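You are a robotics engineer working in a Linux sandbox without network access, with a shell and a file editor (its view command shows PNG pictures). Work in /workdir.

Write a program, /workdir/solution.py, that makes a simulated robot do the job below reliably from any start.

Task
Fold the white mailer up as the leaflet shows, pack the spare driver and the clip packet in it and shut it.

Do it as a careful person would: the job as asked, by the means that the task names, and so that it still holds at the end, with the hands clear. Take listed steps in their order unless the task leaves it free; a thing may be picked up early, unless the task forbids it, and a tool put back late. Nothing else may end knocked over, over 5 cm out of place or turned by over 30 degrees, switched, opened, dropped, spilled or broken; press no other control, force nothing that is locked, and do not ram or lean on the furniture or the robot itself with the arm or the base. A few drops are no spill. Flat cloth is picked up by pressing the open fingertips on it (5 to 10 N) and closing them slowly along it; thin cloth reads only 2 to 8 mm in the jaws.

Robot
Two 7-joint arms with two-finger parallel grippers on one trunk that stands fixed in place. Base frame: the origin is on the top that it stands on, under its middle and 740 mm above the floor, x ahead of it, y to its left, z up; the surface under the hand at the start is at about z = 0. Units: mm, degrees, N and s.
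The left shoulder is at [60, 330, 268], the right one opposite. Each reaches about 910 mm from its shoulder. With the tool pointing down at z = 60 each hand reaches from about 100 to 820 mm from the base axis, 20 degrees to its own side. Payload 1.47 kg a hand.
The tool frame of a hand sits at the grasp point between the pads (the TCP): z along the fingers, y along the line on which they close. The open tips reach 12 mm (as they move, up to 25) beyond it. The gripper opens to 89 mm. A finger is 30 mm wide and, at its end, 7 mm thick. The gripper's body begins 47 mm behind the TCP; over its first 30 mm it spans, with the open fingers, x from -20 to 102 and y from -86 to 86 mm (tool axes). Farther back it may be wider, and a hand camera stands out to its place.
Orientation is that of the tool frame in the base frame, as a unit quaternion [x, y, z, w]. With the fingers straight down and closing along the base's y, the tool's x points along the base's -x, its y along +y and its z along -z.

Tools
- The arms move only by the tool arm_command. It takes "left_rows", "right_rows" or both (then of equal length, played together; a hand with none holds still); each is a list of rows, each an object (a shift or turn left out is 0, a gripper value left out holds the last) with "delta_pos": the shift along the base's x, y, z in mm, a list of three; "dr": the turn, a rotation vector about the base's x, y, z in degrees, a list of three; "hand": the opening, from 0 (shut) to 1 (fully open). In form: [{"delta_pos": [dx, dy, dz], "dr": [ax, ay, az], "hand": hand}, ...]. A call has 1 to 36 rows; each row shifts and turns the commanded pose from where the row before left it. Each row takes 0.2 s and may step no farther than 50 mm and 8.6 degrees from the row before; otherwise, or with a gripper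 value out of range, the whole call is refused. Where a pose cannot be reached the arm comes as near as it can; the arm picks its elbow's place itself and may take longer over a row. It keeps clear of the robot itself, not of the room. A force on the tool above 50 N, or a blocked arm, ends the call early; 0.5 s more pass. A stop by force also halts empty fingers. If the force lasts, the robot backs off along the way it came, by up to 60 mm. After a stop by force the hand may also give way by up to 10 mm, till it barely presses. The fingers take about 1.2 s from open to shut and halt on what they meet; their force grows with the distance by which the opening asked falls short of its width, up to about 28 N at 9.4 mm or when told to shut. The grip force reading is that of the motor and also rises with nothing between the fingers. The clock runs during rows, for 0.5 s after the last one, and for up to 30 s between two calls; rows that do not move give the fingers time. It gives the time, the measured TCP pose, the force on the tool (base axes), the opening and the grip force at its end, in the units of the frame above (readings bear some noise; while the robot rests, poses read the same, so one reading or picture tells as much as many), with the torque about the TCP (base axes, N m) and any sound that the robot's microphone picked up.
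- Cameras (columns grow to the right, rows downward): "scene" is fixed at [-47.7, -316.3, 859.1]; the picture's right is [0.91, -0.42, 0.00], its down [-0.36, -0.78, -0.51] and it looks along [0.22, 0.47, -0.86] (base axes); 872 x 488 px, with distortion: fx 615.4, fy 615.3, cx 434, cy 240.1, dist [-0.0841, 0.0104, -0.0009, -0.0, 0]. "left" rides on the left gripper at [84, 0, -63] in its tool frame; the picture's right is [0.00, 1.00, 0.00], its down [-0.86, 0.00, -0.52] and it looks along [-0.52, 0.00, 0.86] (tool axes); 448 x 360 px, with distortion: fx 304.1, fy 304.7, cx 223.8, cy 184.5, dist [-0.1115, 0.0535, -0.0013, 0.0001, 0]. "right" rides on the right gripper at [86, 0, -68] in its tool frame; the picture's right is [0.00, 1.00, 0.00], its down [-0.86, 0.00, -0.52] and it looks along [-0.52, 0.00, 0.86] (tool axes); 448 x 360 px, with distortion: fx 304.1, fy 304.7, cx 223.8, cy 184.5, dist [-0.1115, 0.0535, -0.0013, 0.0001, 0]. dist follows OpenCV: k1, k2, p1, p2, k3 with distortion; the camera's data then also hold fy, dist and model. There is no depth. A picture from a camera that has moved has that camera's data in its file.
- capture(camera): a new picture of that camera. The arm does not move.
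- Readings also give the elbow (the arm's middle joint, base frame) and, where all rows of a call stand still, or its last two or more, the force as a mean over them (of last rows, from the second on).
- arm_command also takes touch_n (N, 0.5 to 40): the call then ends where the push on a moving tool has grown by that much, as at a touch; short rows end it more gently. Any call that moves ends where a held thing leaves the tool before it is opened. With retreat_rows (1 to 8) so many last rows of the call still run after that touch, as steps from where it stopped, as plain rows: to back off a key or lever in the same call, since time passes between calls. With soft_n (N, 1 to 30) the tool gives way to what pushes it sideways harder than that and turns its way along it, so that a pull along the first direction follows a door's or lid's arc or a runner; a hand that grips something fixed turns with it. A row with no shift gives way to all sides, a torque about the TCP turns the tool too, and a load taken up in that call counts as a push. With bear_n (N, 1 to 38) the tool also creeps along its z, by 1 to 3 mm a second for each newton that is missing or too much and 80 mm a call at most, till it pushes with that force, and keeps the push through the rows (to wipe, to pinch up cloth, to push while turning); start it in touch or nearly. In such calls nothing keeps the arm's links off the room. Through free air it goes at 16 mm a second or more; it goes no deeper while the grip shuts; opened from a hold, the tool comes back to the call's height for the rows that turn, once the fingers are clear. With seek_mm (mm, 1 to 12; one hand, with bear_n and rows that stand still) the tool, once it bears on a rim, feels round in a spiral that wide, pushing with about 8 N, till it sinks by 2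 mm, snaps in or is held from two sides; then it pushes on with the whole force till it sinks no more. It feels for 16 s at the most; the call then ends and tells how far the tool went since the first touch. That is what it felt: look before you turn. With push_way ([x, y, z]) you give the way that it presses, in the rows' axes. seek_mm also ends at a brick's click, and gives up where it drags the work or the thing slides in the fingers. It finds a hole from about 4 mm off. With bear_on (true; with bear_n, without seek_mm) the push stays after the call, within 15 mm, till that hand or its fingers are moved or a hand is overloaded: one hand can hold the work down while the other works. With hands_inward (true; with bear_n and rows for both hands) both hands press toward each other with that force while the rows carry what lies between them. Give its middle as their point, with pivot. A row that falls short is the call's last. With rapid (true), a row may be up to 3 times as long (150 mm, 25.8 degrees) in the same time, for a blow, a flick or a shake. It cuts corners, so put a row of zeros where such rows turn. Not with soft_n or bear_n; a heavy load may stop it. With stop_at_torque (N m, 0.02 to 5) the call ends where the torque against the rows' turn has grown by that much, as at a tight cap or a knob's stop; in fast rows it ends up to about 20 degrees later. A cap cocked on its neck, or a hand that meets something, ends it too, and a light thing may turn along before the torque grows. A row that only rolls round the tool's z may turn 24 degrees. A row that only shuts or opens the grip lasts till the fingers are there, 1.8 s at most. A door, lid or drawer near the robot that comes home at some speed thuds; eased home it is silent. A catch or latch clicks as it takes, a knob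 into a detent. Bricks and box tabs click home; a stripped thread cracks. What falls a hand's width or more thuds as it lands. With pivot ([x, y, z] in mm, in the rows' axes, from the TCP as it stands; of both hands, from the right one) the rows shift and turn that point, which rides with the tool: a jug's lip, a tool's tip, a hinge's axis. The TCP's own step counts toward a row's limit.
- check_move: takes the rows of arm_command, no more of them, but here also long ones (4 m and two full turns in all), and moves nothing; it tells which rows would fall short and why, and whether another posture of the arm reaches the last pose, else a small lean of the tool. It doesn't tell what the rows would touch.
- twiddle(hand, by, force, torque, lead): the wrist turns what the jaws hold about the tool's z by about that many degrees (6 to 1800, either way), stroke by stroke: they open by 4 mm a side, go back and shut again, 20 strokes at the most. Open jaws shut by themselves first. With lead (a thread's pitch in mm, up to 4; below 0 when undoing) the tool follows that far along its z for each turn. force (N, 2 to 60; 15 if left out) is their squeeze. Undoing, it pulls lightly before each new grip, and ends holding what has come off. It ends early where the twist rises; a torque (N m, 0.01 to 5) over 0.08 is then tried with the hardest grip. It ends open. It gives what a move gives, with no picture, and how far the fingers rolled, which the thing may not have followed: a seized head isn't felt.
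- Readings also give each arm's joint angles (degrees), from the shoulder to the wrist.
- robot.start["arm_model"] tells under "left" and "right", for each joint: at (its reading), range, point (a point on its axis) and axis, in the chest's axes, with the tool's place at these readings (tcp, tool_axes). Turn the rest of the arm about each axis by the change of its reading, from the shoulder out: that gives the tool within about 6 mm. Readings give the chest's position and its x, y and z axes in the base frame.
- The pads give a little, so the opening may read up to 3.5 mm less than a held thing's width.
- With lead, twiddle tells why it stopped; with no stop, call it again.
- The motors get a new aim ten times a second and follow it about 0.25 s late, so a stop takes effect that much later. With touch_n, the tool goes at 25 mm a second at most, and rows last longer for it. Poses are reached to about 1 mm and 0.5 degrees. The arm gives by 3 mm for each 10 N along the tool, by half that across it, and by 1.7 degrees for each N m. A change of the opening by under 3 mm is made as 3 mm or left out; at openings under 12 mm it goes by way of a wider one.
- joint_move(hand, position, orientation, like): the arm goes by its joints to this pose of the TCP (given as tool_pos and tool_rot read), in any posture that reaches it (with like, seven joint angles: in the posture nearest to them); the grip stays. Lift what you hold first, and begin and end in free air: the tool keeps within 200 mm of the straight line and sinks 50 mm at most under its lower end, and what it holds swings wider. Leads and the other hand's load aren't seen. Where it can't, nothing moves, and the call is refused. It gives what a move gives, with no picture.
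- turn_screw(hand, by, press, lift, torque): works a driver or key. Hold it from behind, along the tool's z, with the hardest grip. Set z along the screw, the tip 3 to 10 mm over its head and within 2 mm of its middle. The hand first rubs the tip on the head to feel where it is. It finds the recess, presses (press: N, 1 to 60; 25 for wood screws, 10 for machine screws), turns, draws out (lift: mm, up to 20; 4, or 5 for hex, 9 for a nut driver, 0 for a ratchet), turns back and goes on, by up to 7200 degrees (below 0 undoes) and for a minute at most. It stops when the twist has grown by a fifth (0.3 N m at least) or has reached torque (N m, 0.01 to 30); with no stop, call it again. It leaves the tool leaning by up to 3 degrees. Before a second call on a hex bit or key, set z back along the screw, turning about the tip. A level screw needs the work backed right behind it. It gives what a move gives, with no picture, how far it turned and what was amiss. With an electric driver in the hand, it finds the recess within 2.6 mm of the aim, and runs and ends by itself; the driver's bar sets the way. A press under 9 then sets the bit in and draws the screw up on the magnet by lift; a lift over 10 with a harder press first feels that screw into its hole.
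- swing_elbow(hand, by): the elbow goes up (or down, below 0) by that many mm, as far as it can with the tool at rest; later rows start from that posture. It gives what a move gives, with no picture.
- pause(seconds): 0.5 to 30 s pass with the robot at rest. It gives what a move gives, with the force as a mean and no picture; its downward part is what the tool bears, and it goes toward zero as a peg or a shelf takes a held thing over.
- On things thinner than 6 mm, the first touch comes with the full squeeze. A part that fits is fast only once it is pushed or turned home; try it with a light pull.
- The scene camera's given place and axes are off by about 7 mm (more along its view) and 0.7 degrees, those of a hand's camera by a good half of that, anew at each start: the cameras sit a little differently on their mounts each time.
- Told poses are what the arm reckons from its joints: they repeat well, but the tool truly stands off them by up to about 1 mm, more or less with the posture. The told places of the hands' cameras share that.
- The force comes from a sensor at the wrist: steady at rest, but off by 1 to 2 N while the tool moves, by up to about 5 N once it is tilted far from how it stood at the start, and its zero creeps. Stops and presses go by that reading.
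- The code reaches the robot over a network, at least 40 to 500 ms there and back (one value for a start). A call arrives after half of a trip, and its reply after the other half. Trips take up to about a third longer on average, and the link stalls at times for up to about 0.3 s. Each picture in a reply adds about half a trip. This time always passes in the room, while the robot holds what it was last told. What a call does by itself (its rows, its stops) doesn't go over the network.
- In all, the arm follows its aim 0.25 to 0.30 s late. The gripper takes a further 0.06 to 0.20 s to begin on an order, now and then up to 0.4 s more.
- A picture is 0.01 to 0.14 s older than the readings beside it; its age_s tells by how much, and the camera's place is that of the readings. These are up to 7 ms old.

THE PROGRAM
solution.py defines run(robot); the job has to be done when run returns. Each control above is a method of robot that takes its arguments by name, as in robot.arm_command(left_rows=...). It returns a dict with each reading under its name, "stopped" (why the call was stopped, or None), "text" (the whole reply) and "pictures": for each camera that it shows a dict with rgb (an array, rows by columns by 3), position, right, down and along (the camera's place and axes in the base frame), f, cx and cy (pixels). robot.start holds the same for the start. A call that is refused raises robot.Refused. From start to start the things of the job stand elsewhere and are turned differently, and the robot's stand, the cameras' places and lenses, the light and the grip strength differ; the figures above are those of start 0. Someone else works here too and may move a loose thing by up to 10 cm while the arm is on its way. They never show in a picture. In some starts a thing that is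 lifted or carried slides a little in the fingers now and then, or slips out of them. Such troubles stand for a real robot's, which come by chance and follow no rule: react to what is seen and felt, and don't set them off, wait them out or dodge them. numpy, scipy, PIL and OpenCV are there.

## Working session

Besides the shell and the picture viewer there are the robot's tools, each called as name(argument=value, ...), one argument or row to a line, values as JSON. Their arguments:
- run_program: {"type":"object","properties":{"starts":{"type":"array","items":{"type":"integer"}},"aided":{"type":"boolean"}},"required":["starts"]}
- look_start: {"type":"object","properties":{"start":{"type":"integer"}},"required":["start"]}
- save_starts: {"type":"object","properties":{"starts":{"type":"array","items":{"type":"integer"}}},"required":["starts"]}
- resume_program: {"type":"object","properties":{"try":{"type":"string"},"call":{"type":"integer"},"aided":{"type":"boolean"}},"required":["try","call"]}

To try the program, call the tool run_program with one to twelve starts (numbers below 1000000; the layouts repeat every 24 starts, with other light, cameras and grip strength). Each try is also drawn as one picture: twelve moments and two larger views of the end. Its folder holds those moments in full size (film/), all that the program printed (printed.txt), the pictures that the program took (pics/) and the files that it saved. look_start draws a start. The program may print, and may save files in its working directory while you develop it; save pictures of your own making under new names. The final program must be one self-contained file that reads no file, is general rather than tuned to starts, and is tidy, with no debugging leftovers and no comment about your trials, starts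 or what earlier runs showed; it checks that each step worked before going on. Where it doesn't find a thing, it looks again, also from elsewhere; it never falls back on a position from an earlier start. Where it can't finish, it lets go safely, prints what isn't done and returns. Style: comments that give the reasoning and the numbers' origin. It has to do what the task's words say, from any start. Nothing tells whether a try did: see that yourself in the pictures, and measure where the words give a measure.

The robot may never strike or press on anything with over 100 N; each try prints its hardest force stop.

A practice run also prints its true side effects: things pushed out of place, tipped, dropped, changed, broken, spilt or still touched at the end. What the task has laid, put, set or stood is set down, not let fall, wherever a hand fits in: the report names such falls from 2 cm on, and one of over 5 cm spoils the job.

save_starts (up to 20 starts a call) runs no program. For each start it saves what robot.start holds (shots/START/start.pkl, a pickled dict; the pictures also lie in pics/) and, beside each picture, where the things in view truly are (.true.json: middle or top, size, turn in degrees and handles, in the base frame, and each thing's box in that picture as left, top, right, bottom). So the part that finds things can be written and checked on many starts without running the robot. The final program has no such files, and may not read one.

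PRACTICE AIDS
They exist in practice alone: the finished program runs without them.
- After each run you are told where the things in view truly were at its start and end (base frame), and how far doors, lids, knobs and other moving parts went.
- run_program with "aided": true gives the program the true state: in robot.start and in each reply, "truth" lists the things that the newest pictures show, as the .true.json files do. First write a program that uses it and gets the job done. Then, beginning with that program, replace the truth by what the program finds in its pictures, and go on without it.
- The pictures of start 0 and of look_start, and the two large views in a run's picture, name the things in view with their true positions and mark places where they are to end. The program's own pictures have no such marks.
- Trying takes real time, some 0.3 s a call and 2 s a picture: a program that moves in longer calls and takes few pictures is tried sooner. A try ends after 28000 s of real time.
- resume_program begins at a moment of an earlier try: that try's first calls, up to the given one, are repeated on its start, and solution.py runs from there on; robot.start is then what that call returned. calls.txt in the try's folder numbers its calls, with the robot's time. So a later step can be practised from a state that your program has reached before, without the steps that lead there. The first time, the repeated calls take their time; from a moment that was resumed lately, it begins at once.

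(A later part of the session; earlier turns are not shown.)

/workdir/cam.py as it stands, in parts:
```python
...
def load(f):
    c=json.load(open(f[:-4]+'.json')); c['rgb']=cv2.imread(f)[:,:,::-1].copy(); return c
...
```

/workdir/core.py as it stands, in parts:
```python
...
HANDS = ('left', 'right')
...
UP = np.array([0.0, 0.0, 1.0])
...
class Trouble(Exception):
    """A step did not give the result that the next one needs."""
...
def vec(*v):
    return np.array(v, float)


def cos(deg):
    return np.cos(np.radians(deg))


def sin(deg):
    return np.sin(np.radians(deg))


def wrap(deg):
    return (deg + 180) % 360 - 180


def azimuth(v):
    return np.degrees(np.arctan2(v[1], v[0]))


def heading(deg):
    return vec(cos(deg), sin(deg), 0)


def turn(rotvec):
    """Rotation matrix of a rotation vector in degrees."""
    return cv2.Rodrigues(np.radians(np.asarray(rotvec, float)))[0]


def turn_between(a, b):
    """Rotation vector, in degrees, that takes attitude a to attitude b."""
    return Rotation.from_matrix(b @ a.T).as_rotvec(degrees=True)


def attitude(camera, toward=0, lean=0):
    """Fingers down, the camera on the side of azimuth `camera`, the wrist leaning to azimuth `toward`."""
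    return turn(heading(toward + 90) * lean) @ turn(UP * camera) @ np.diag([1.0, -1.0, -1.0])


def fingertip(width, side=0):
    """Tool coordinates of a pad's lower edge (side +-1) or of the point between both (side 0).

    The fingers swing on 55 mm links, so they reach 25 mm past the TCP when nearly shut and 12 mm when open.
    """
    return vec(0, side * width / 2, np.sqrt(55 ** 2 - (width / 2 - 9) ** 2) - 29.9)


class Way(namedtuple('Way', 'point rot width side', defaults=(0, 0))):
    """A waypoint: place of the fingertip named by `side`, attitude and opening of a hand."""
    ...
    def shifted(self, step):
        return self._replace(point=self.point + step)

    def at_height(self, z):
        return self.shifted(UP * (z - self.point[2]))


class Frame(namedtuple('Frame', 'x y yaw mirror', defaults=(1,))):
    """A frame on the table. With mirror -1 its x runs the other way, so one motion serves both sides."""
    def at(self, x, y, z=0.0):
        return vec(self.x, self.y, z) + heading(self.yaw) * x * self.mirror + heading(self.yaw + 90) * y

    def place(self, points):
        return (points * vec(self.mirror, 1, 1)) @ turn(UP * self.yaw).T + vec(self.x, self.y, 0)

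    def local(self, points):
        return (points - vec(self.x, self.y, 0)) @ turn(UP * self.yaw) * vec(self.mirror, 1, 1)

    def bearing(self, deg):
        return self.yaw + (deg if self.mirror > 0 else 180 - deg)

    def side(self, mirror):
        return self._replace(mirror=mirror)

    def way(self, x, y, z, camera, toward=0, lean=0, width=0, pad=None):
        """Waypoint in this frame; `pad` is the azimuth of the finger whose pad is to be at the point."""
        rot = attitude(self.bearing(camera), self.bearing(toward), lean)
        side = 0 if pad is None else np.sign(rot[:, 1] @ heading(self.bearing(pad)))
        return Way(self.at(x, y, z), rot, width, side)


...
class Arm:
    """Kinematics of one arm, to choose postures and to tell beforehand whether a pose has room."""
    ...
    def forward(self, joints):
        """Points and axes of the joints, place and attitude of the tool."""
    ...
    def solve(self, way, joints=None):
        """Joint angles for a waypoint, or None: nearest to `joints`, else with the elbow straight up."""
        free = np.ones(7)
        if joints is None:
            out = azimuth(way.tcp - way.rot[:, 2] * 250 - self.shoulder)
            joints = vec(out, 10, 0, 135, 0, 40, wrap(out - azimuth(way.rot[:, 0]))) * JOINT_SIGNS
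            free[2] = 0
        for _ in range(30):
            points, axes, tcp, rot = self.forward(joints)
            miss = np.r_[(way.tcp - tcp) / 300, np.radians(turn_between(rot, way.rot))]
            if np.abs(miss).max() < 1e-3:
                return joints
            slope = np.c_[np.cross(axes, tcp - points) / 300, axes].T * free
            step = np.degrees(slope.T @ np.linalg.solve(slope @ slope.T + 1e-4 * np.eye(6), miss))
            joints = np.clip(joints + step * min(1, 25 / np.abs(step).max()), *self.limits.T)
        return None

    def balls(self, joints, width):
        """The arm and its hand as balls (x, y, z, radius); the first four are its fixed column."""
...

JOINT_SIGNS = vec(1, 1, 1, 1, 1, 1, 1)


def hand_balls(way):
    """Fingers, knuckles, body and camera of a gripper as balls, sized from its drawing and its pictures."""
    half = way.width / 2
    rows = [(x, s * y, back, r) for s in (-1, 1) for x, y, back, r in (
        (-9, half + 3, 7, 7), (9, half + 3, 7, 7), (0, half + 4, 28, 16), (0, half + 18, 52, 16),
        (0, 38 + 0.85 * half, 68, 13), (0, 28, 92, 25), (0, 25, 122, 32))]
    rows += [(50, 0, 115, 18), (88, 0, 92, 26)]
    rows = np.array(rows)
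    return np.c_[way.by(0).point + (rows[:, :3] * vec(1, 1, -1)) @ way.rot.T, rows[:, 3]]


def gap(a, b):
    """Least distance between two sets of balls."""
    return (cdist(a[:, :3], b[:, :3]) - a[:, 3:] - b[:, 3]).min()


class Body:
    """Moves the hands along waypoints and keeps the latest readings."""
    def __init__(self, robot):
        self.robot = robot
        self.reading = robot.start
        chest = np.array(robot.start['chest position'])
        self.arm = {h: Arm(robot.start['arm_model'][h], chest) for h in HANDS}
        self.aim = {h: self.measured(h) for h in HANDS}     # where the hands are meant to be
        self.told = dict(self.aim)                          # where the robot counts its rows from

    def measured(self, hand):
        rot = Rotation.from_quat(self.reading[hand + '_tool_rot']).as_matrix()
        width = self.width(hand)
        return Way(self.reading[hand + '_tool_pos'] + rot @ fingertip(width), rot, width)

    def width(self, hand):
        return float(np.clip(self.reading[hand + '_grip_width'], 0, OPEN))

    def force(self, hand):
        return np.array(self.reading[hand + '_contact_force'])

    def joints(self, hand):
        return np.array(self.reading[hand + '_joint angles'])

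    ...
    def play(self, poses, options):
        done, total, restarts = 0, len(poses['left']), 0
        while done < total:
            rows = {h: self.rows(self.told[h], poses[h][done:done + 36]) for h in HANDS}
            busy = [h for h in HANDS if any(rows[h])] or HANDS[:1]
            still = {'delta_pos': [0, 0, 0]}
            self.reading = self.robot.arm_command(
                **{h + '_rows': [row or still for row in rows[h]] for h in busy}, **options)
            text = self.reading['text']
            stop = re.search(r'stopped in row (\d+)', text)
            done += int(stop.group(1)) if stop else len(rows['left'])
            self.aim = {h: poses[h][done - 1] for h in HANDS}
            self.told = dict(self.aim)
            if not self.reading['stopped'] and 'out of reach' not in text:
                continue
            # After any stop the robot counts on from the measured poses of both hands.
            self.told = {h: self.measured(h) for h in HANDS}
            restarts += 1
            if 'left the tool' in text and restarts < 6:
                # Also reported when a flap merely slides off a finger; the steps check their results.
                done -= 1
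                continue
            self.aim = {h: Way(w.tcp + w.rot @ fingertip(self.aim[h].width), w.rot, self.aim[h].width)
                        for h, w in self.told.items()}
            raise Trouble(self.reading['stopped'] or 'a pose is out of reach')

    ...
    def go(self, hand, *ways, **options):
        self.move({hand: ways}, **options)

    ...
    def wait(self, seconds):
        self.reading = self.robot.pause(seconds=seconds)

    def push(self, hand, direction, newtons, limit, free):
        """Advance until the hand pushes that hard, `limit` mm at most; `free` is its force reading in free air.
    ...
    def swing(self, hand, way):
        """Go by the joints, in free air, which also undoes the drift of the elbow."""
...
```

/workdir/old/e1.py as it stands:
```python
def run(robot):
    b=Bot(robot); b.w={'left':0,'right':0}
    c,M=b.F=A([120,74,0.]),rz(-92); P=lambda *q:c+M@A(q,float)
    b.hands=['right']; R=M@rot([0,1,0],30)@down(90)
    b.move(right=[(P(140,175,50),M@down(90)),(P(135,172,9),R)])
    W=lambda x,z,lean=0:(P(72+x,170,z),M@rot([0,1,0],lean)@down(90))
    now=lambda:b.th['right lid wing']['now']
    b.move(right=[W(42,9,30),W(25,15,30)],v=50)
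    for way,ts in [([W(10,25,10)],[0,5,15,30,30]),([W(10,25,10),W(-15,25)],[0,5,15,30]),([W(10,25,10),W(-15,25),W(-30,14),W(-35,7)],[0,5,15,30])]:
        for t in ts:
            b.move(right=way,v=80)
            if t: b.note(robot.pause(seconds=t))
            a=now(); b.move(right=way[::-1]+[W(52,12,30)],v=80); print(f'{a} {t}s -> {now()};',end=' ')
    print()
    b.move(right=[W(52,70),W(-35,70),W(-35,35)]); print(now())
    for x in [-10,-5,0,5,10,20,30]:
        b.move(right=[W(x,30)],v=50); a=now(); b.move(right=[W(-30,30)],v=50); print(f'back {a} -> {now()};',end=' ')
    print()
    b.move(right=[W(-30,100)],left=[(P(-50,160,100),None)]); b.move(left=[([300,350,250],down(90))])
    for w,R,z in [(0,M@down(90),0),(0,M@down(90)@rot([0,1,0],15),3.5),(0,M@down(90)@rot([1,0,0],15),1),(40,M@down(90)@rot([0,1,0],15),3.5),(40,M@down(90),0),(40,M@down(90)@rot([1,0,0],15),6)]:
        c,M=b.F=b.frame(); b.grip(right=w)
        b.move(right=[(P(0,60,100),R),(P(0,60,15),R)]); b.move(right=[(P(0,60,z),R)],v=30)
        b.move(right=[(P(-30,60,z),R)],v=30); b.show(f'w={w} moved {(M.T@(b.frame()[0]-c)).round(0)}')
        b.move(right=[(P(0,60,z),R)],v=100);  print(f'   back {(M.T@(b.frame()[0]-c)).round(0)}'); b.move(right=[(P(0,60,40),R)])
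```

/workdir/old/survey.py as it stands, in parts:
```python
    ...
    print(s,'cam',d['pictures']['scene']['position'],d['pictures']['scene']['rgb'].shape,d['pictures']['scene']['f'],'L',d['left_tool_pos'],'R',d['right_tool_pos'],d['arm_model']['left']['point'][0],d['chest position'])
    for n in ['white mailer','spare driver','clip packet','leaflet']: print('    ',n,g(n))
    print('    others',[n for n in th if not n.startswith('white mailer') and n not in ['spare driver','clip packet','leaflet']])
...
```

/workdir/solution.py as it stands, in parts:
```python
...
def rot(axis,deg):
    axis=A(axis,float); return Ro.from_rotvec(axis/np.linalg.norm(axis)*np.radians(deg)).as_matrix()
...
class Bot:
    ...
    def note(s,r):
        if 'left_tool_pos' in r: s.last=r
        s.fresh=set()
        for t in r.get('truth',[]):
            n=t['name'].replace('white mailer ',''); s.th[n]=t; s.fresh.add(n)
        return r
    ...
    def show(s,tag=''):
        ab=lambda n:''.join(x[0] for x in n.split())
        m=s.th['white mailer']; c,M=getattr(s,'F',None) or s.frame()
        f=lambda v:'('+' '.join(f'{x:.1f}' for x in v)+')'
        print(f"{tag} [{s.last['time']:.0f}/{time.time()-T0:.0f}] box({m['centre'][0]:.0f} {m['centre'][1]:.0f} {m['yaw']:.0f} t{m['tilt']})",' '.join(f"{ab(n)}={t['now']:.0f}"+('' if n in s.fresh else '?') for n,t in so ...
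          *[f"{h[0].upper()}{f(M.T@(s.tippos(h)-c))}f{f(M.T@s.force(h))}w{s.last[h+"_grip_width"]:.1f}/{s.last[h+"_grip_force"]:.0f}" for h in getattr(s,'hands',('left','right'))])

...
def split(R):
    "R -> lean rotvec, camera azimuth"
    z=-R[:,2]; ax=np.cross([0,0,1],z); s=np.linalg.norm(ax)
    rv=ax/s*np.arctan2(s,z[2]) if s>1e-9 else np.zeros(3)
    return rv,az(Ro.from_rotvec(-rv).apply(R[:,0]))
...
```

```bash
cd /workdir && python3 - <<'E'
s=open('core.py').read()
s=s.replace("""JOINT_SIGNS = vec(1, 1, 1, 1, 1, 1, 1)


""","").replace("""            joints = vec(out, 10, 0, 135, 0, 40, wrap(out - azimuth(way.rot[:, 0]))) * JOINT_SIGNS
""","""            sense = np.sign(self.axes[0][2])        # the arms count their roll joints in opposite senses
            joints = vec(sense * out, 10, 0, 135, 0, 40, sense * wrap(out - azimuth(way.rot[:, 0])))
""")
open('core.py','w').write(s)
E
cat > sim.py <<'E'
"""Design model: MuJoCo card + compliant floating hands + kinematic arms, with the robot's API."""
import mujoco, pickle, json, glob, sys, time
from core import *
np.set_printoptions(precision=1,suppress=True,linewidth=200)
def rect(x0,x1,y0,y1): return [(x0,y0),(x1,y0),(x1,y1),(x0,y1)]
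# name,parent,hinge point,axis,width,polys
PAN=[('base',None,None,None,0,[rect(-83,83,-48.7,48.7)]),
 ('front wall','base',(0,-49),(-1,0,0),160,[rect(-79.7,79.7,-112,-49.3)]),
 ('back wall','base',(0,49),(1,0,0),160,[rect(-79.7,79.7,49.3,111.7)]),
 ('lid','back wall',(0,112),(1,0,0),144,[rect(-71.7,71.7,112.3,206.4)]),
 ('tuck flap','lid',(0,206.7),(1,0,0),136,[[(-68,207),(68,207),(68,242),(62,256),(48,262),(-48,262),(-62,256),(-68,242)]])]
for n,s in(('right',1),('left',-1)):
    f=lambda P:[(s*x,y) for x,y in P]; ax=(0,-s,0); ear=[(80.3,51.5),(120,51.5),(123.5,55),(123.5,93.5),(100,108),(80.3,109.5)]
    PAN+=[(n+' back ear','back wall',(80*s,0),ax,58,[f(ear)]),(n+' front ear','front wall',(80*s,0),ax,58,[f([(x,-y) for x,y in ear])]),
      (n+' lid wing','lid',(72*s,0),ax,85,[f([(72.3,114),(104,128),(126,154),(126,180),(72.3,199)])]),
      (n+' outer wall','base',(83.3*s,0),ax,100,[f(rect(83.6,146.3,-50.5,50.5))]),
      (n+' wall top',n+' outer wall',(146.6*s,0),ax,100,[f(rect(146.9,152.9,-47,47))]),
      (n+' inner wall',n+' wall top',(153.2*s,0),ax,92,[f([(153.5,-46),(213.3,-43),(213.3,43),(153.5,46)]),f(rect(212,214.6,-9,9))])]
def layout(k):
    T={}
    for f in glob.glob(f'shots/{k}/pics/*.true.json'):
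        for t in json.load(open(f))['things']: T[t['name']]=t
    return T
def hand_xml(h):
    fing=''
    for s in(1,-1):
        g=lambda n,x,y0,y1,s0,s1:f'<geom name="{h}.{n}{s}" type="box" size="{x/1e3} {(y1-y0)/2e3} {(s1-s0)/2e3}" pos="0 {s*(y0+y1)/2e3} {-(s0+s1)/2e3}" mass=".03" contype="{2 if h=="left" else 4}" conaffinity="{5 if h=="left" else 3}"/>'
        fing+=f'<body gravcomp="1"><joint name="{h}y{s}" type="slide" axis="0 {s} 0" stiffness="6000" damping="60"/><joint name="{h}z{s}" type="slide" axis="0 0 1" stiffness="30000" damping="150"/>'+g('finger',16,0,6.5,0,41)+g('rib',8,6.5,12.5,8.5,41)+f'<geom name="{h}.slant{s}" type="mesh" mesh="slant{s}" mass=".02" contype="{2 if h=="left" else 4}" conaffinity="{5 if h=="left" else 3}"/>'+g('knuckle',6,20,49,55,72)+g('link',15,6,16,42,72)+'</body>'
    c=f'contype="{2 if h=="left" else 4}" conaffinity="{5 if h=="left" else 3}" mass="0"'
    return f'''<body name="{h}" gravcomp="1"><inertial pos="0 0 0" mass="1" diaginertia=".005 .005 .005"/>'''+''.join(f'<joint name="{h}{i}" type="slide" axis="{a}" stiffness="2800" damping="100"/>' for i,a in enumerate(('1 0 0','0 1 0','0 0 1')))+f'''<joint name="{h}r" type="ball" stiffness="30" damping=".8"/>
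<geom name="{h}.body" type="mesh" mesh="body" {c}/><geom name="{h}.wrist" type="mesh" mesh="wrist" {c}/><geom name="{h}.camera" type="box" size=".017 .023 .018" pos=".086 0 -.066" {c}/><geom name="{h}.bracket" type="box" size=".035 .02 .003" pos=".055 0 -.095" euler="0 -25 0" {c}/>{fing}</body>'''
def build(box,items):
    mesh=lambda n,V:f'<mesh name="{n}" vertex="{" ".join("%.5f"%(x/1e3) for v in V for x in v)}"/>'
    A=[mesh('body',[(x*a,y*b,z) for a,b,z in((20,50,-47),(32,50,-100),(32,38,-125)) for x in(1,-1) for y in(1,-1)]),mesh('wrist',[(40*cos(a),40*sin(a),z) for a in range(0,360,36) for z in(-112,-280)])]
    A+=[mesh(f'slant{s}',[(x,s*y,-z) for x in(8,-8) for y,z in((6,38),(12.5,38),(32,56),(32,61),(6,50))]) for s in(1,-1)]
    def body(p):
        n,par,hp,ax,w,polys=p; x=f'<body name="{n}"'
        x+=f' pos="{box[0]/1e3} {box[1]/1e3} 0" euler="0 0 {box[2]}"><freejoint/>' if par is None else f'><joint name="{n}" pos="{hp[0]/1e3} {hp[1]/1e3} .0015" axis="{ax[0]} {ax[1]} 0" range="{LO} {100 if "top" in n or "inner" in n else 180}" armature="2e-5" damping="{w*2e-5}" solreffriction=".004 1" solimpfriction=".99 .999 .001" solreflimit=".004 1"/>'
        for i,P in enumerate(polys):
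            A.append(mesh(f'{n}{i}',[(a,b,z) for a,b in P for z in(0,3)])); x+=f'<geom name="{n}{"" if i==0 else " tab"}" type="mesh" mesh="{n}{i}" density="170"/>'
        return x+''.join(body(q) for q in PAN if q[1]==n)+'</body>'
    B=body(PAN[0])+''.join(f'<body name="{n}" pos="{p[0]/1e3} {p[1]/1e3} {s[2]/2e3}" euler="0 0 {p[2]}"><freejoint/><geom name="{n}" type="box" size="{s[0]/2e3} {s[1]/2e3} {s[2]/2e3}" mass=".04"/></body>' for n,(p,s) in items.items())
    return f'''<mujoco><option timestep=".002" cone="elliptic" impratio="10" integrator="implicitfast"><flag multiccd="enable"/></option><default><geom friction=".48" solref=".005 1" solimp=".99 .999 .001"/></default>
<asset>{"".join(A)}</asset><worldbody><geom name="table" type="plane" size="1 1 1"/>{B}{hand_xml("left")}{hand_xml("right")}</worldbody></mujoco>'''
LO=-20
ab=lambda n:''.join(x[0] for x in n.split())
class Refused(Exception): pass
class Sim:
    Refused=Refused; model=True
    def __init__(s,k=0,box=None,angles={},items=None):
        s.start=pickle.load(open(f'shots/{k}/start.pkl','rb')); T=s.T=layout(k); g=lambda n,d:(*T[n]['centre'][:2],T[n]['yaw']) if n in T else d
        s.leaf=Frame(*g('leaflet',(500,-250,-90)))
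        s.items={'spare driver':(g('spare driver',(250,500,0)),(74,36,22)),'clip packet':(g('clip packet',(250,-500,0)),(62,42,17))}
        for n,p in zip(list(s.items),items or []): s.items[n]=(p,s.items[n][1])
        s.m=m=mujoco.MjModel.from_xml_string(build(box or g('white mailer',0),s.items)); s.d=d=mujoco.MjData(m)
        s.arm={h:Arm(s.start['arm_model'][h],np.array(s.start['chest position'])) for h in HANDS}
        s.q={h:np.array(s.start[h+'_joint angles']) for h in HANDS}
        s.cmd={h:[np.array(s.start[h+'_tool_pos']),Rotation.from_quat(s.start[h+'_tool_rot']).as_matrix(),89.] for h in HANDS}; s.wm={h:89. for h in HANDS}
        s.hn=[p[0] for p in PAN[1:]]; s.hj=np.array([m.joint(n).id for n in s.hn]); s.hq=m.jnt_qposadr[s.hj]; s.hd=m.jnt_dofadr[s.hj]; s.hw=np.array([p[4] for p in PAN[1:]])
        s.peak=np.zeros(len(s.hn)); s.rest=np.zeros(len(s.hn)); s.latched=set()
        for i,n in enumerate(s.hn):
            if ab(n) in angles: a,p=angles[ab(n)]; d.qpos[s.hq[i]]=np.radians(a); s.peak[i]=p; s.rest[i]=.6*p
        for n,p in zip(s.items,items or []): d.qpos[m.jnt_qposadr[m.body(n).jntadr[0]]+2]+=.003
        s.hadr={h:m.jnt_qposadr[m.joint(h+'0').id] for h in HANDS}
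        for h in HANDS: s.drive(h,*s.cmd[h]); a=s.hadr[h]; d.qpos[a:a+11]=m.qpos_spring[a:a+11]
        s.gn=[m.geom(i).name for i in range(m.ngeom)]; s.touch={}; s.warn={}; s.shots=[]
        s.run(.1); s.start={**s.start,**s.reply()}
    def width(s,h): a=s.hadr[h]; return 1e3*(s.d.qpos[a+7]+s.d.qpos[a+9])
    def drive(s,h,p,R,w):
        a=s.hadr[h]; q=np.zeros(4); mujoco.mju_mat2Quat(q,R.ravel())
        if w<=0: w=-7
        s.wm[h]+=np.clip(w-s.wm[h],-1.5,1.5); wm=s.wm[h]=max(s.wm[h],s.width(h)-9.4)
        if s.width(h)<1.5 and s.d.time>0: wm=max(wm,0)
        t=fingertip(max(wm,0))[2]/1e3
        s.m.qpos_spring[a:a+11]=[*(p/1e3),*q,wm/2e3,t,wm/2e3,t]
    def tick(s):
        m,d=s.m,s.d; a=np.degrees(d.qpos[s.hq]); s.peak=np.maximum(s.peak,a)
        s.rest=np.maximum(s.rest,np.where(a>10,.46*a,-99)); s.rest+=np.maximum(0,np.where(a>10,.61*a,-99)-s.rest)*.02/2.5; s.rest=np.minimum(s.rest,a+48)
        M=s.hw*np.interp(s.peak,[20,45],[1.1e-3,.5e-3]); k=M/np.radians(.54*np.maximum(s.peak,25))
        ref=np.radians(s.rest-10); fr=k*np.radians(10.3)
        for n,sg in(('right',1),('left',-1)):
            i=[s.hn.index(n+x) for x in(' outer wall',' wall top',' inner wall')]
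            if abs(a[i[0]]-90)<12 and a[i[1]]+a[i[2]]>177.5: s.latched.add(n)
            if n in s.latched: k[i]=4; ref[i]=np.pi/2
        m.jnt_stiffness[s.hj]=k; m.qpos_spring[s.hq]=ref; m.dof_frictionloss[s.hd]=fr
        mujoco.mj_step(m,d,10); F={}
        for g,adr in zip(d.contact.geom,d.contact.efc_address):
            n=s.gn[g[0]],s.gn[g[1]]
            if adr<0 or (n[0]=='table' and '.' not in n[1]): continue
            n='~'.join(sorted(x[0].upper()+x[x.index('.'):].rstrip('-1') if '.' in x else ab(x) for x in n)); F[n]=F.get(n,0)+d.efc_force[adr]
        for n,f in F.items(): s.touch[n]=max(s.touch.get(n,0),f)
    def run(s,t,old=None):
        N=round(t/.02); tw={h:turn_between(old[h][1],s.cmd[h][1]) for h in HANDS} if old else 0
        for i in range(1,N+1):
            for h in HANDS:
                p,R,w=s.cmd[h]
                if old: p=old[h][0]+(p-old[h][0])*i/N; R=turn(tw[h]*i/N)@old[h][1]
                s.drive(h,p,R,w)
            s.tick()
    def force(s,h): a=s.hadr[h]; return 2800*(s.d.qpos[a:a+3]-s.m.qpos_spring[a:a+3])
    def pose(s,h): b=s.d.body(h); return b.xpos*1e3,b.xmat.reshape(3,3).copy()
    def note(s,n,v,lim):
        if v<lim: s.warn[n]=min(s.warn.get(n,1e9),v)
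    def check(s):
        B={h:s.arm[h].balls(s.q[h],max(0,s.cmd[h][2])) for h in HANDS}
        s.note('arms',gap(B['left'],B['right']),10)
        for h in HANDS:
            s.note(h+' j6',s.q[h][5],12); s.note(h+' limit',np.min(np.abs(s.q[h][:,None]-s.arm[h].limits)),6)
            s.note(h+' column',gap(B[h][:4],B[h][14:]),10); s.note(h+' pole',gap(np.array([[0,0,z,55.] for z in(0,40,80,120)]),B[h]),15)
            L=s.leaf.local(B[h][:,:3]); e=np.maximum(np.abs(L[:,0])-210,0); t=np.clip(((L[:,1]+96)*193+L[:,2]*265)/(193**2+265**2),0,1)
            s.note(h+' leaflet',np.min(np.sqrt(e**2+(L[:,1]+96-193*t)**2+(L[:,2]-265*t)**2)-B[h][:,3]),10)
    def reply(s,text='',stopped=None):
        r={'text':text,'stopped':stopped,'time':s.d.time}
        for h in HANDS:
            p,R=s.pose(h); r.update({h+'_tool_pos':p.tolist(),h+'_tool_rot':Rotation.from_matrix(R).as_quat().tolist(),h+'_contact_force':s.force(h).tolist(),h+'_grip_width':s.width(h),h+'_joint angles':s.q[h].round(1).tolist(),h+'_grip_force':3*(s.width(h)-s.wm[h]),h+'_torque':[0,0,0]})
        T=[{'name':'white mailer '+n,'now':np.degrees(s.d.qpos[a])} for n,a in zip(s.hn,s.hq)]
        for n in('base',*s.items):
            p,R=s.pose(n); T.append({'name':'white mailer' if n=='base' else n,'centre':p.round(0).tolist(),'yaw':round(azimuth(R[:,0])),'tilt':round(np.degrees(np.arccos(min(1,R[2,2]))))})
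        r['truth']=T+[{'name':'leaflet','centre':[s.leaf.x,s.leaf.y,133],'yaw':s.leaf.yaw}]; return r
    def arm_command(s,left_rows=None,right_rows=None,**kw):
        rows={h:r for h,r in(('left',left_rows),('right',right_rows)) if r}; text=''; stopped=None
        for i in range(len(next(iter(rows.values())))):
            old={h:list(s.cmd[h]) for h in HANDS}; t=.2
            for h,R in rows.items():
                r=R[i]; dp=np.array(r.get('delta_pos',[0,0,0.])); dr=np.array(r.get('dr',[0,0,0.]))
                if np.linalg.norm(dp)>50 or np.linalg.norm(dr)>8.6: raise Refused('row too long')
                p,Q,w=s.cmd[h]; s.cmd[h]=[p+dp,turn(dr)@Q,89*r['hand'] if 'hand' in r else w]
                if list(r)==['hand']: t=.2+abs(w-s.cmd[h][2])/70
                p,Q,w=s.cmd[h]; q=s.arm[h].solve(Way(p+Q@fingertip(0),Q),s.q[h])
                if q is None: text=h+' out of reach'; s.cmd[h]=old[h]
                else: s.q[h]=q
            s.run(t,old); s.check()
            if text: break
        s.run(.4)
        if max(np.linalg.norm(s.force(h)) for h in HANDS)>50: text=stopped=f'stopped in row {i+1}: force'
        if text:
            for h in HANDS: s.cmd[h][:2]=s.pose(h)
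        return s.reply(text,stopped)
    def pause(s,seconds): s.run(seconds); return s.reply()
    def joint_move(s,hand,position,orientation,like=None):
        R=Rotation.from_quat(orientation).as_matrix(); q0=s.q[hand]; q1=np.array(like)
        for t in np.arange(1,9)/8:
            old={h:list(s.cmd[h]) for h in HANDS}; s.q[hand]=q0+(q1-q0)*t
            s.cmd[hand][:2]=s.arm[hand].forward(s.q[hand])[2:] if t<1 else (np.array(position),R); s.run(.1,old); s.check()
        s.run(.3); return s.reply()
    def capture(s,camera): return {'pictures':{camera:None},'truth':s.reply()['truth']}
    def report(s):
        t=' '.join(f'{n}:{f:.0f}' if f>2 else f'{n}:{f:.1f}' for n,f in sorted(s.touch.items()) if f>.05)+''.join(f' !{n}={v:.0f}' for n,v in s.warn.items()); s.touch={}; s.warn={}; return t
    def draw(s,tag,az=-50,el=25,size=370,span=330,at=(0,0,70)):
        from scipy.spatial import ConvexHull
        m,d=s.m,s.d; c,M=s.pose('base'); az+=azimuth(M[:,0]); c=c+turn(UP*azimuth(M[:,0]))@vec(*at)
        n=heading(az)*cos(el)+UP*sin(el); r=heading(az+90); V=np.array([r,-np.cross(n,r),n])
        im=np.full((size,size,3),(70,100,130),np.uint8); Z=np.full((size,size),-1e9); yy,xx=np.mgrid[:size,:size]; ID=np.zeros((size,size),int)
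        for g in range(1,m.ngeom):
            if m.geom_type[g]==6: P=np.array(list(itertools.product((1,-1),repeat=3)))*m.geom_size[g]
            else: i=m.geom_dataid[g]; P=m.mesh_vert[m.mesh_vertadr[i]:][:m.mesh_vertnum[i]]
            P=((P@d.geom_xmat[g].reshape(3,3).T+d.geom_xpos[g])*1e3-c)@V.T*size/span+size/2; H=ConvexHull(P); nm=s.gn[g]
            col=vec(200,120,90) if nm.startswith('left.') else vec(90,90,200) if nm.startswith('right.') else vec(90,200,90) if nm in s.items else vec(170,250,250) if 'ear' in nm or 'wing' in nm else vec(250,250,250)
            for f,e in zip(H.simplices,H.equations):
                if e[2]<.02: continue
                k=np.zeros((size,size),np.uint8); cv2.fillConvexPoly(k,(P[f,:2]*8).astype(np.int32),1,shift=3); k=np.nonzero(k)
                z=np.clip(-(e[0]*k[1]+e[1]*k[0]+e[3])/e[2],P[f,2].min(),P[f,2].max()); o=z>Z[k]; k=(k[0][o],k[1][o]); Z[k]=z[o]; ID[k]=g
                im[k]=col*(.55+.45*abs(e[:3]@vec(.4,-.7,.59)))
        im[1:,1:][(ID[1:,1:]!=ID[:-1,1:])|(ID[1:,1:]!=ID[1:,:-1])]//=2
        cv2.putText(im,str(tag),(4,16),0,.5,(0,255,255),1); s.shots.append(im)
    def save(s):
        I=s.shots
        if I: I=I+[I[0]*0]*(-len(I)%4 if len(I)>4 else 0); cv2.imwrite('pics/s.png',np.vstack([np.hstack(I[i:i+4]) for i in range(0,len(I),4)]))
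E
cat > dbg.py <<'E'


# ---- development helpers
import time as _time
_T0 = _time.time()
TRUTH = {}
np.set_printoptions(precision=1, suppress=True, linewidth=200)


class Spy:
    def __init__(s, robot):
        s.robot = robot; s.start = robot.start; s.Refused = robot.Refused; s.sim = hasattr(robot, 'draw'); TRUTH.clear(); s.note(robot.start); s.calls = 0
    def note(s, r):
        s.fresh = set()
        for t in r.get('truth', []):
            n = t['name'].replace('white mailer ', ''); TRUTH[n] = t; s.fresh.add(n)
        return r
    def __getattr__(s, name):
        def call(**kw):
            r = s.note(getattr(s.robot, name)(**kw)); s.calls += 1
            extra = [l[:170] for l in r.get('text', '').split('\n') if l and not l.startswith(('time', 'left_', 'right_', 'chest', 'left joints', 'right joints'))]
            if extra and name != 'capture': print('   !', *extra)
            return r
        return call


def true_frame(name='white mailer'):
    t = TRUTH[name]
    return Frame(t['centre'][0], t['centre'][1], t['yaw'])


def show(b, tag='', F=None, draw=None, hands=HANDS, cap=()):
    F = F or true_frame(); m = TRUTH['white mailer']; spy = b.robot
    f = lambda v, d=0: '(' + ' '.join(f'{x:.{d}f}' for x in v) + ')'
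    print(f"{tag} [#{spy.calls} {b.reading['time']:.0f}s/{_time.time()-_T0:.0f}] box({m['centre'][0]:.0f} {m['centre'][1]:.0f} {m['yaw']:.0f}{' t%d' % m['tilt'] if m['tilt'] else ''})",
          *[f"{''.join(x[0] for x in n.split())}={t['now']:.0f}" + ('' if n in spy.fresh else '?') for n, t in sorted(TRUTH.items()) if abs(t.get('now', 0)) > 1.6],
          *[f"{h[0].upper()}{f(F.local(b.measured(h).point))}f{f(F.local(b.force(h) + F.at(0, 0)), 1)}w{b.width(h):.0f}" for h in hands if b.measured(h).point[2] < 230])
    if spy.sim:
        print('      ', spy.robot.report())
        if draw is not None: spy.robot.draw(tag, **draw)
    else:
        for c in cap: spy.capture(camera=c)
E
cat > mk.sh <<'E'
#!/bin/bash
cat core.py ops.py dbg.py "$@" > solution.py
E
cat > ops.py <<'E'


# ------------------------------------------------------------------ folding
E
cat > t.py <<'E'
import sys,sim,traceback
exec(open('core.py').read()); exec(compile(open('ops.py').read(),'ops.py','exec')); exec(open('dbg.py').read()); ARGS=sys.argv[2:]; exec(compile(open(sys.argv[1]).read(),sys.argv[1],'exec'))
S=sim.Sim(**SETUP)
try: run(S)
except Trouble as e: print('TROUBLE',e,S.report(),S.q,[f.lineno for f in traceback.extract_tb(e.__traceback__)]); S.draw('trouble')
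S.save()
E
cat > e6.py <<'E'
SETUP=dict(k=16,box=(265,0,-90),items=[(250,500,0),(250,-500,0)],angles=dict(bw=(88,160),fw=(88,160),tf=(40,90),rfe=(88,150),lfe=(88,150),rbe=(88,150),lbe=(88,150)))
def run(robot):
    b=Body(Spy(robot)); F=true_frame()
    show(b,'start',draw={})
    b.swing('right',F.way(200,0,250,-90)); b.swing('left',F.way(-150,-50,250,-90)); b.wait(5)
    show(b,'a',draw={}); print(b.joints('left'),b.joints('right'))
    b.go('right',F.way(200,0,20,-90,width=45)); b.go('left',F.way(0,-10,20,-90));show(b,'a',draw={})
E
time python3 t.py e6.py
```

```text
start [#0 0s/0] box(265 -0 -90) bw=88 fw=88 lbe=88 lfe=88 rbe=88 rfe=88 tf=40
       
a [#3 7s/1] box(265 -0 -90 t1) bw=87 fw=88 lbe=87 lfe=87 liw=-8 llw=-9 low=-5 lwt=-8 l=-10 rbe=87 rfe=87 riw=-8 rlw=-9 row=-5 rwt=-8 tf=42
       
[  49.3  -49.6    0.   148.5    0.    81.  -130.7] [  32.4  -48.3    0.   148.     0.    80.4 -147.6]
a [#5 12s/1] box(267 -4 -90) bw=86 fw=87 lbe=86 lfe=86 liw=-7 llw=-10 lwt=-7 l=-10 rbe=86 rfe=86 riw=-7 rlw=-10 rwt=-7 tf=43 L(-4 -12 20)f(-0.3 -0.1 0.6)w0 R(196 -2 20)f(0.0 -0.0 0.0)w45
       L.finger~b:3
real	0m2.317s
user	0m2.366s
sys	0m0.096s
```

View /workdir/pics/s.png

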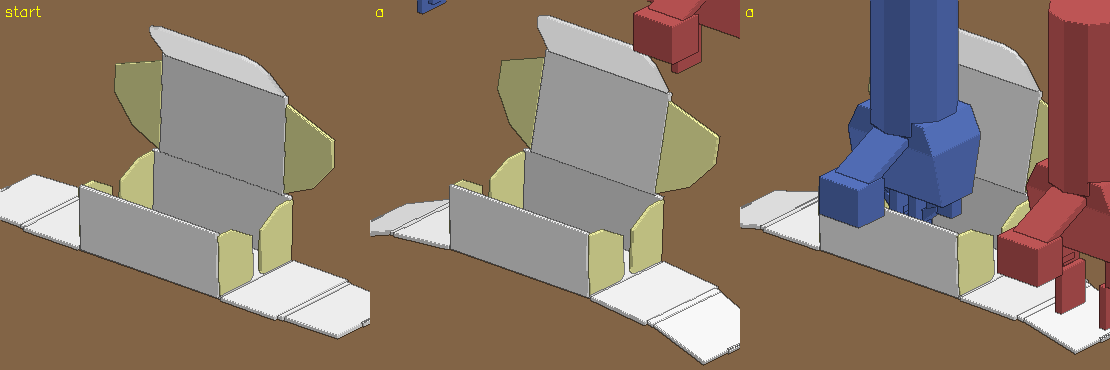

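```bash
cd /workdir && sed -i 's/impratio="10"/impratio="10" noslip_iterations="8"/' sim.py && cat > ops.py <<'E'


# ------------------------------------------------------------------ folding

CARD = 3.0
HALF_LENGTH, HALF_WIDTH = 83.3, 49.0
WALL, LID, TUCK = 63.0, 94.7, 55.0
EAR_X, WING_X = 80.0, 72.0
SIDE_FOLD, SIDE_END = 146.6, 216.0
HIGH = 255
SIDE_HAND = {1: 'right', -1: 'left'}


def travel(b, hand, way, *more, high=HIGH):
    rise(b, hand, high)
    if abs(b.aim[hand].width - way.width) > 1:
        b.grip(hand, way.width)
    b.swing(hand, way.at_height(max(high, way.point[2])))
    b.go(hand, way, *more, speed=200)


def rise(b, hand, high=HIGH):
    if b.aim[hand].point[2] < high - 15:
        b.go(hand, b.aim[hand].at_height(high), speed=220)


def bear(b, hand, newtons):
    """From just above the card: press it on the table."""
    free = b.force(hand)
    b.go(hand, b.aim[hand].shifted(-UP * 10), speed=50)
    if not b.push(hand, -UP, newtons, 30, free):
        raise Trouble('found no table under the holding hand')
    aside = (b.force(hand) - free) * vec(1, 1, 0)
    if np.linalg.norm(aside) > 3:
        b.go(hand, b.aim[hand].shifted(aside / 3))


def over(way, z):
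    """The waypoint raised so that the lowest corner of its fingers is at height z."""
    drop = abs(way.rot[2, 0]) * 15 + abs(way.rot[2, 1]) * (way.width / 2 + 6.5)
    return way.by(0).at_height(z + drop)


def hold(b, hand, way, newtons):
    travel(b, hand, over(way, CARD + 8))
    bear(b, hand, newtons)


def flap_way(hinge, out, z, lean=5, width=40):
    return hinge.way(out, 0, z, 90, 0, lean, width, pad=0)


def pry(b, hand, hinge, length):
    travel(b, hand, flap_way(hinge, length + 8, 10))
    free = b.force(hand)
    b.go(hand, flap_way(hinge, length + 8, 1), speed=40)
    b.push(hand, -UP, 3.5, 8, free)
    b.go(hand, b.aim[hand].shifted(-heading(hinge.bearing(0)) * 10), speed=30)
    if not b.push(hand, -heading(hinge.bearing(0)), 12, 14, free):
        raise Trouble('edge not felt')
    x, _, z = hinge.local(b.aim[hand].point)
    felt = hinge.local(b.measured(hand).by(b.aim[hand].side).point)[0] - 1.5
    crease = felt - length
    b.go(hand, *[flap_way(hinge, crease + (x - crease) * cos(a), z + (x - crease) * sin(a)) for a in range(8, 65, 8)], speed=40)
    held = np.linalg.norm(b.force(hand) - free) > 4
    show(b, f'pried {crease:.1f}')
    b.go(hand, flap_way(hinge, crease + length * 0.75, length * 0.8), flap_way(hinge, crease + length + 2, length * 0.6), speed=60)
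    if not held:
        raise Trouble('flap slipped')
    return Frame(*hinge.at(crease, 0)[:2], hinge.yaw, hinge.mirror)


def take_flap(b, hand, hinge, length):
    b.go(hand, flap_way(hinge, length + 2, 9), flap_way(hinge, length * cos(20), 10),
         flap_way(hinge, length * cos(48), length * 0.52), flap_way(hinge, 12, length - 27, 0, 24), speed=60)
    return 1.5 < b.grip(hand, 0) < 6


def hinge_frame(box, x, y, out, camera):
    """Frame on a crease of the flat blank: x along the flap (azimuth `out`), y toward azimuth `camera`."""
    if wrap(box.bearing(camera) - box.bearing(out)) > 0:
        return Frame(*box.at(x, y)[:2], box.bearing(out), 1)
    return Frame(*box.at(x, y)[:2], box.bearing(out) - 180, -1)


def carried(way, old, new):
    """Where a hand that holds the mailer has to be for it to go from one place to another."""
    old, new = old.side(1), new.side(1)
    return way._replace(point=new.place(old.local(way.point)), rot=turn(UP * (new.yaw - old.yaw)) @ way.rot)


def raise_back(b, box, work):
    hand, helper = SIDE_HAND[-box.mirror], SIDE_HAND[box.mirror]
    hold(b, helper, box.way(66, -10, 0, 0, 20, 14), 12)
    show(b, 'hold', draw={})
    flat = b.aim[hand]
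    arc = lambda a: flat.shifted((WALL + LID) * (heading(box.bearing(90)) * (cos(a) - 1) + UP * sin(a)))
    b.go(hand, *map(arc, range(8, 97, 8)), speed=120)
    show(b, 'up', draw={})
    b.wait(2)
    b.go(hand, *map(arc, range(88, 55, -8)), speed=120)
    b.go(helper, b.aim[helper].at_height(40), box.way(170, -10, 60, 0, 20, 14))
    show(b, 'back')
    b.go(hand, carried(b.aim[hand], box, work), speed=80)
    b.grip(hand, 30)
    b.go(hand, b.aim[hand].shifted(UP * 50))
    show(b, 'moved', draw={})


def pin_side(b, box):
    hold(b, SIDE_HAND[box.mirror], box.way(175, 0, 0, -45, 0, 8), 12)


def crease_back(b, box):
    hand = SIDE_HAND[-box.mirror]
    at = lambda y, z: box.way(0, y, z, 180)
    b.grip(hand, 0)
    b.go(hand, at(175, 205), at(175, 115))
    show(b, 'behind', draw={})
    sweep = [at(HALF_WIDTH + 130 * cos(a) + 7, 3 + 130 * sin(a)) for a in range(90, 166, 15)]
    b.go(hand, *sweep, speed=100)
    b.wait(5)
    show(b, 'pressed', draw={})
    b.go(hand, *sweep[::-1], at(65, 235), at(-75, 235), at(-75, 172))
    show(b, 'released', draw={})
    b.go(hand, at(35, 180), at(-60, 180), speed=80)
    show(b, 'nudged', draw={})


def fold_front(b, box):
    hand, helper = SIDE_HAND[-box.mirror], SIDE_HAND[box.mirror]
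    hinge = hinge_frame(box, -30, -HALF_WIDTH, -90, 180)
    b.go(hand, box.way(-90, -95, 180, 180))
    grip = lambda x, y, z: over(box.way(x, y, 0, 0, 10, 22), z)
    b.go(helper, b.aim[helper].at_height(30), grip(150, -30, 30), grip(10, -30, 30), grip(5, 0, CARD + 8))
    bear(b, helper, 25)
    show(b, 'hold', draw={})
    hinge = pry(b, hand, hinge, WALL)
    show(b, 'let go', draw={})
    b.go(helper, grip(10, -5, 25), grip(150, -5, 25), over(box.way(175, 0, 0, -45, 0, 8), CARD + 8))
    bear(b, helper, 20)
    at = lambda y, z: box.way(-30, y, z, 180)
    b.go(hand, at(-128, 45))
    b.go(hand, at(-128, 8), at(-121, 9), at(-104, 32), at(-50, 42), speed=60)
    sweep = [at(-HALF_WIDTH - 42 * cos(a) - 7, 3 + 42 * sin(a)) for a in range(90, 166, 15)]
    b.go(hand, *sweep, speed=60)
    b.wait(5)
    show(b, 'pressed', draw={})
    b.go(hand, *sweep[::-1], at(-62, 75), at(-12, 75), at(-12, 52))
    show(b, 'released')
    b.go(hand, at(-37, 52), at(-25, 52), at(-30, 80), speed=60)
    show(b, 'nudged', draw={})
E
cat > e6.py <<'E'
SETUP=dict(k=0,items=[(203,370,0),(270,-450,0)])
def run(robot):
    b=Body(Spy(robot)); F=true_frame()
    hinge=hinge_frame(F,-10,206.7,90,180)
    hold(b,'right',F.way(15,138,0,0,-30,22),25); show(b,'hold')
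    hinge=pry(b,'left',hinge,TUCK); show(b,'let go')
    print(take_flap(b,'left',hinge,TUCK)); show(b,'pinch',draw={})
    b.go('right',b.aim['right'].at_height(30),F.way(200,140,100,0,-30,22)); travel(b,'right',Way(vec(300,-300,HIGH),attitude(0)))
    A=Frame(135,0,-90); B=Frame(270,0,-90)
    b.go('left',carried(b.aim['left'],true_frame(),A),speed=100); show(b,'A')
    raise_back(b,A,B); F=true_frame()
    pin_side(b,F); crease_back(b,F)
    fold_front(b,true_frame())
E
time python3 t.py e6.py
```

```text
hold [#5 6s/1] box(70 152 -85) R(15 138 8)f(-0.9 -1.0 22.9)w0
       R.finger~l:23 !right j6=-3 !right limit=0
pried -2.1 [#15 16s/4] box(69 151 -85) L(-11 208 47)f(0.0 -0.0 0.0)w40 R(14 138 8)f(-0.4 -2.3 22.9)w0
       L.finger~t:8 L.finger~tf:11 R.finger~l:33 !right j6=-3 !right limit=0
TROUBLE flap slipped R.finger~l:23 !right j6=-3 !right limit=0 {'left': array([ 28.4, -11.5,   0.5, 161. ,   5. ,  34.8, 119.7]), 'right': array([ 81.6,  20.4, -10.7, 141.1, -17.6,  -3.2, 175. ])} [4, 6, 69]
real	0m5.399s
user	0m5.233s
sys	0m0.166s
```

```bash
cd /workdir && cat > t_ik.py <<'E'
from core import *
import pickle
s=pickle.load(open('shots/0/start.pkl','rb'))
A={h:Arm(s['arm_model'][h],np.array(s['chest position'])) for h in HANDS}
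np.set_printoptions(precision=0,suppress=True,linewidth=200)
a=A['right']
def sig(q):
    p,ax,t,R=a.forward(q); return np.linalg.svd(np.c_[np.cross(ax,t-p)/300,ax])[1][-1]
for r in (200,260,320,390,500,600):
  for z in (0,250):
    o=[]
    for tw,l in((180,30),(180,15),(0,0),(0,20),(0,40),(90,20),(90,40)):
        q=a.solve(Way(vec(60+r,-330,z),attitude(0,tw,l)))
        o.append('      none        ' if q is None else '%4.0f%4.0f%4.0f %.2f|'%(q[1],q[3],q[5],sig(q)))
    print(r,'%3d'%z,*o)
E
python3 t_ik.py
```

```text
200   0       none               none               none           -7 164  43 0.48|   12 145  63 0.49|  -19 177  33 0.24|   -2 166  50 0.37|
200 250 -102 172  80 0.34|  -78 162  81 0.44|  -59 152  86 0.51|  -36 140  96 0.54|  -16 128 108 0.55|  -54 151  91 0.51|  -41 149 100 0.52|
260   0       none               none          -12 171  20 0.27|    3 152  45 0.49|   20 133  67 0.47|   -7 166  31 0.27|    6 156  51 0.42|
260 250  -82 171  61 0.38|  -62 158  69 0.48|  -44 146  78 0.51|  -24 131  93 0.51|   -4 117 108 0.50|  -40 145  83 0.51|  -30 143  92 0.52|
320   0   10 180 -40 0.21|   -3 172  -4 0.03|   -1 160  21 0.25|   11 140  48 0.47|   28 119  73 0.44|    2 155  32 0.30|   13 146  52 0.44|
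320 250  -62 165  46 0.46|  -46 152  59 0.50|  -31 138  73 0.49|  -12 120  92 0.47|    7 103 110 0.44|  -28 137  77 0.49|  -20 135  87 0.50|
390   0   13 168 -31 0.20|    6 159  -0 0.07|    9 146  25 0.29|   21 125  54 0.44|   38 101  81 0.38|   12 141  35 0.34|   21 133  54 0.44|
390 250  -41 157  35 0.45|  -30 142  53 0.48|  -17 127  70 0.46|    2 106  93 0.42|   21  84 115 0.35|  -14 126  74 0.46|   -7 123  84 0.47|
500   0   22 147 -19 0.19|   20 137   8 0.21|   24 122  34 0.41|   38  96  65 0.35|   61  60  99 0.20|   27 118  42 0.39|   34 111  58 0.40|
500 250  -16 139  28 0.31|   -8 122  50 0.43|    4 104  72 0.38|   25  75 100 0.28|       none            6 103  75 0.38|   12 101  84 0.39|
600   0   32 126  -9 0.22|   33 114  18 0.33|   40  95  45 0.35|   60  56  83 0.18|       none           42  92  51 0.34|   49  84  66 0.32|
600 250    3 119  29 0.29|   11 100  54 0.36|   25  76  79 0.27|       none               none           27  75  82 0.27|   32  73  89 0.27|
```

```bash
cd /workdir && python3 - <<'E'
s=open('sim.py').read()
s=s.replace("+g('finger',16,0,6.5,0,41)","+g('pad',15,0,2,.1,40).replace('mass','friction=\"1\" mass')+g('finger',16,1,6.5,0,41)")
s=s.replace("s.note(h+' j6',s.q[h][5],12);","p,ax,t,R=s.arm[h].forward(s.q[h]); s.note(h+' sing',100*np.linalg.svd(np.c_[np.cross(ax,t-p)/300,ax])[1][-1],14);")
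open('sim.py','w').write(s)
s=open('ops.py').read()
s=s.replace("box.way(66, -10, 0, 0, 20, 14)","box.way(66, -5, 0, 45, 10, 6)").replace("box.way(170, -10, 60, 0, 20, 14))","box.way(90, -5, 60, 45))\n    travel(b, helper, work.side(box.mirror).way(175, 0, HIGH, 90))")
a=s.index("def fold_front"); 
s=s[:a]+'''def pry_front(b, box):
    hand, helper = SIDE_HAND[-box.mirror], SIDE_HAND[box.mirror]
    hinge = hinge_frame(box, -30, -HALF_WIDTH, -90, 180)
    travel(b, hand, flap_way(hinge, WALL + 8, HIGH))
    hold(b, helper, box.way(20, 8, 0, 20, 60, 14), 25)
    show(b, 'hold', draw={})
    hinge = pry(b, hand, hinge, WALL)
    show(b, 'let go', draw={})


def crease_front(b, box):
    hand = SIDE_HAND[-box.mirror]
    at = lambda y, z: box.way(-30, y, z, 180)
    b.go(hand, at(-128, 180), at(-128, 45))
    b.go(hand, at(-128, 8), at(-121, 9), at(-104, 32), at(-50, 42), speed=60)
    sweep = [at(-HALF_WIDTH - 42 * cos(a) - 7, 3 + 42 * sin(a)) for a in range(90, 166, 15)]
    b.go(hand, *sweep, speed=60)
    b.wait(5)
    show(b, 'pressed', draw={})
    b.go(hand, *sweep[::-1], at(-62, 75), at(-12, 75), at(-12, 52))
    show(b, 'released')
    b.go(hand, at(-37, 52), at(-25, 52), at(-30, 80), speed=60)
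    show(b, 'nudged', draw={})
'''
s=s.replace("box.way(175, 0, 0, -45, 0, 8)","box.way(175, 0, 0, 90)").replace("""    b.grip(hand, 0)
    b.go(hand, at(175, 205), at(175, 115))""","""    travel(b, hand, at(175, 115))""")
open('ops.py','w').write(s)
s=open('e6.py').read()
s=s.replace("0,0,-30,22)","0,-90,-110,16)").replace("F.way(200,140,10","F.way(150,120,10").replace("hinge_frame(F,-10","hinge_frame(F,-30").replace("F.way(15,138","F.way(0,136").replace("""    pin_side(b,F); crease_back(b,F)
    fold_front(b,true_frame())""","""    pry_front(b,F); F=true_frame(); pin_side(b,F); crease_back(b,F); crease_front(b,F)""")
open('e6.py','w').write(s)
E
time python3 t.py e6.py
```

```text
hold [#5 6s/1] box(70 152 -85) R(-0 136 7)f(-0.3 0.9 23.1)w0
       R.finger~l:23
pried -2.6 [#15 16s/4] box(65 149 -84 t1) bw=-2 l=2 tf=21 L(-29 213 47)f(-0.0 0.0 0.0)w40 R(0 137 7)f(0.4 -10.3 22.7)w0
       L.finger~t:9 L.pad~tf:33 R.finger~l:30 R.pad~l:4 !arms=9
TROUBLE flap slipped R.finger~l:23 {'left': array([ 25.2, -13.8,   0.5, 163. ,   4.6,  35.1, 116.8]), 'right': array([ 81.3,  28.2,  -2.4, 116.4, -23.9,  39.1, -86.6])} [4, 6, 69]
real	0m5.047s
user	0m5.149s
sys	0m0.079s
```

```bash
cd /workdir && python3 - <<'E'
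s=open('sim.py').read()
s=s.replace(' noslip_iterations="8"','').replace('impratio="10"','impratio="30"')
s=s.replace("ref=np.radians(s.rest-10); fr=k*np.radians(10.3)","s.br=np.clip(s.br,a-2.06,a+2.06); ref=np.radians(s.rest-10+5*s.br)/6; k=k*6; fr=0")
s=s.replace("s.latched=set()","s.latched=set(); s.br=np.full(len(s.hn),200.)")
s=s.replace("np.radians(.54*np.maximum(s.peak,25))","np.radians(20+.54*np.maximum(s.peak,20))").replace('armature="2e-5"','armature="5e-5"').replace("w*2e-5","w*4e-5")
open('sim.py','w').write(s)
E
time python3 t.py e6.py
```

```text
hold [#5 6s/1] box(70 152 -85) R(-0 136 7)f(-0.3 0.9 23.1)w0
       R.finger~l:23
pried -2.3 [#15 16s/3] box(69 151 -85) tf=63 L(-31 211 51)f(-1.1 8.0 12.6)w41 R(-1 136 7)f(-0.1 -1.6 23.0)w0
       L.finger~t:6 L.pad~tf:15 R.finger~l:24 !arms=9
let go [#16 17s/3] box(69 151 -85) tf=30 L(-31 243 35)f(0.0 -0.0 0.0)w40 R(-1 136 7)f(-0.1 -1.5 23.1)w0
       L.pad~tf:14 R.finger~l:23
True
pinch [#18 20s/4] box(69 151 -85) tf=90 L(-31 206 29)f(0.1 2.6 0.3)w3 R(-1 136 7)f(-0.1 -1.4 23.1)w0
       L.pad~tf:57 R.finger~l:23 !arms=-2
A [#23 28s/7] box(135 2 -90) tf=90 L(-28 207 31)f(0.2 -0.3 7.9)w3
       L.pad~tf:62 R.finger~l:19 !arms=-11
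hold [#27 32s/8] box(136 1 -90) tf=90 L(-29 207 32)f(-0.2 0.5 9.7)w3 R(67 -6 4)f(-0.2 -0.3 11.2)w0
       L.pad~tf:61 R.finger~b:11
up [#28 34s/10] box(128 1 -88) bw=76 l=23 rlw=-17 tf=-4 L(-28 46 188)f(-1.9 12.9 8.2)w3 R(68 -2 4)f(1.3 -7.6 9.4)w0
       L.pad~tf:63 R.body~l:17 R.camera~rlw:4 R.finger~b:23 R.pad~b:1.1
back [#34 42s/12] box(130 1 -90) bw=43 l=16 rlw=-17 tf=31 L(-29 143 159)f(0.2 0.2 0.3)w3
       L.pad~tf:61 R.body~l:17 R.camera~rlw:0.9 R.finger~b:19
moved [#37 46s/12] box(262 1 -90) bw=31 l=12 rlw=-17 tf=31 L(-29 146 209)f(-0.0 0.0 -0.0)w30
       L.pad~tf:62
hold [#45 53s/13] box(262 1 -90) bw=31 l=12 rlw=-17 tf=31 R(20 8 6)f(-1.2 0.3 22.7)w0
       R.finger~b:23
   ! left out of reach
TROUBLE a pose is out of reach R.finger~b:23 !left limit=0 {'left': array([ 71.4,  -2.8,   0.8, 161.6, -13.7,  20.2, 175. ]), 'right': array([ 49. ,   9.4,   1.8, 145.5,  27.6,  30.3,  96.2])} [4, 12, 136, 57, 294, 268, 226, 252]
real	0m14.799s
user	0m14.865s
sys	0m0.112s
```

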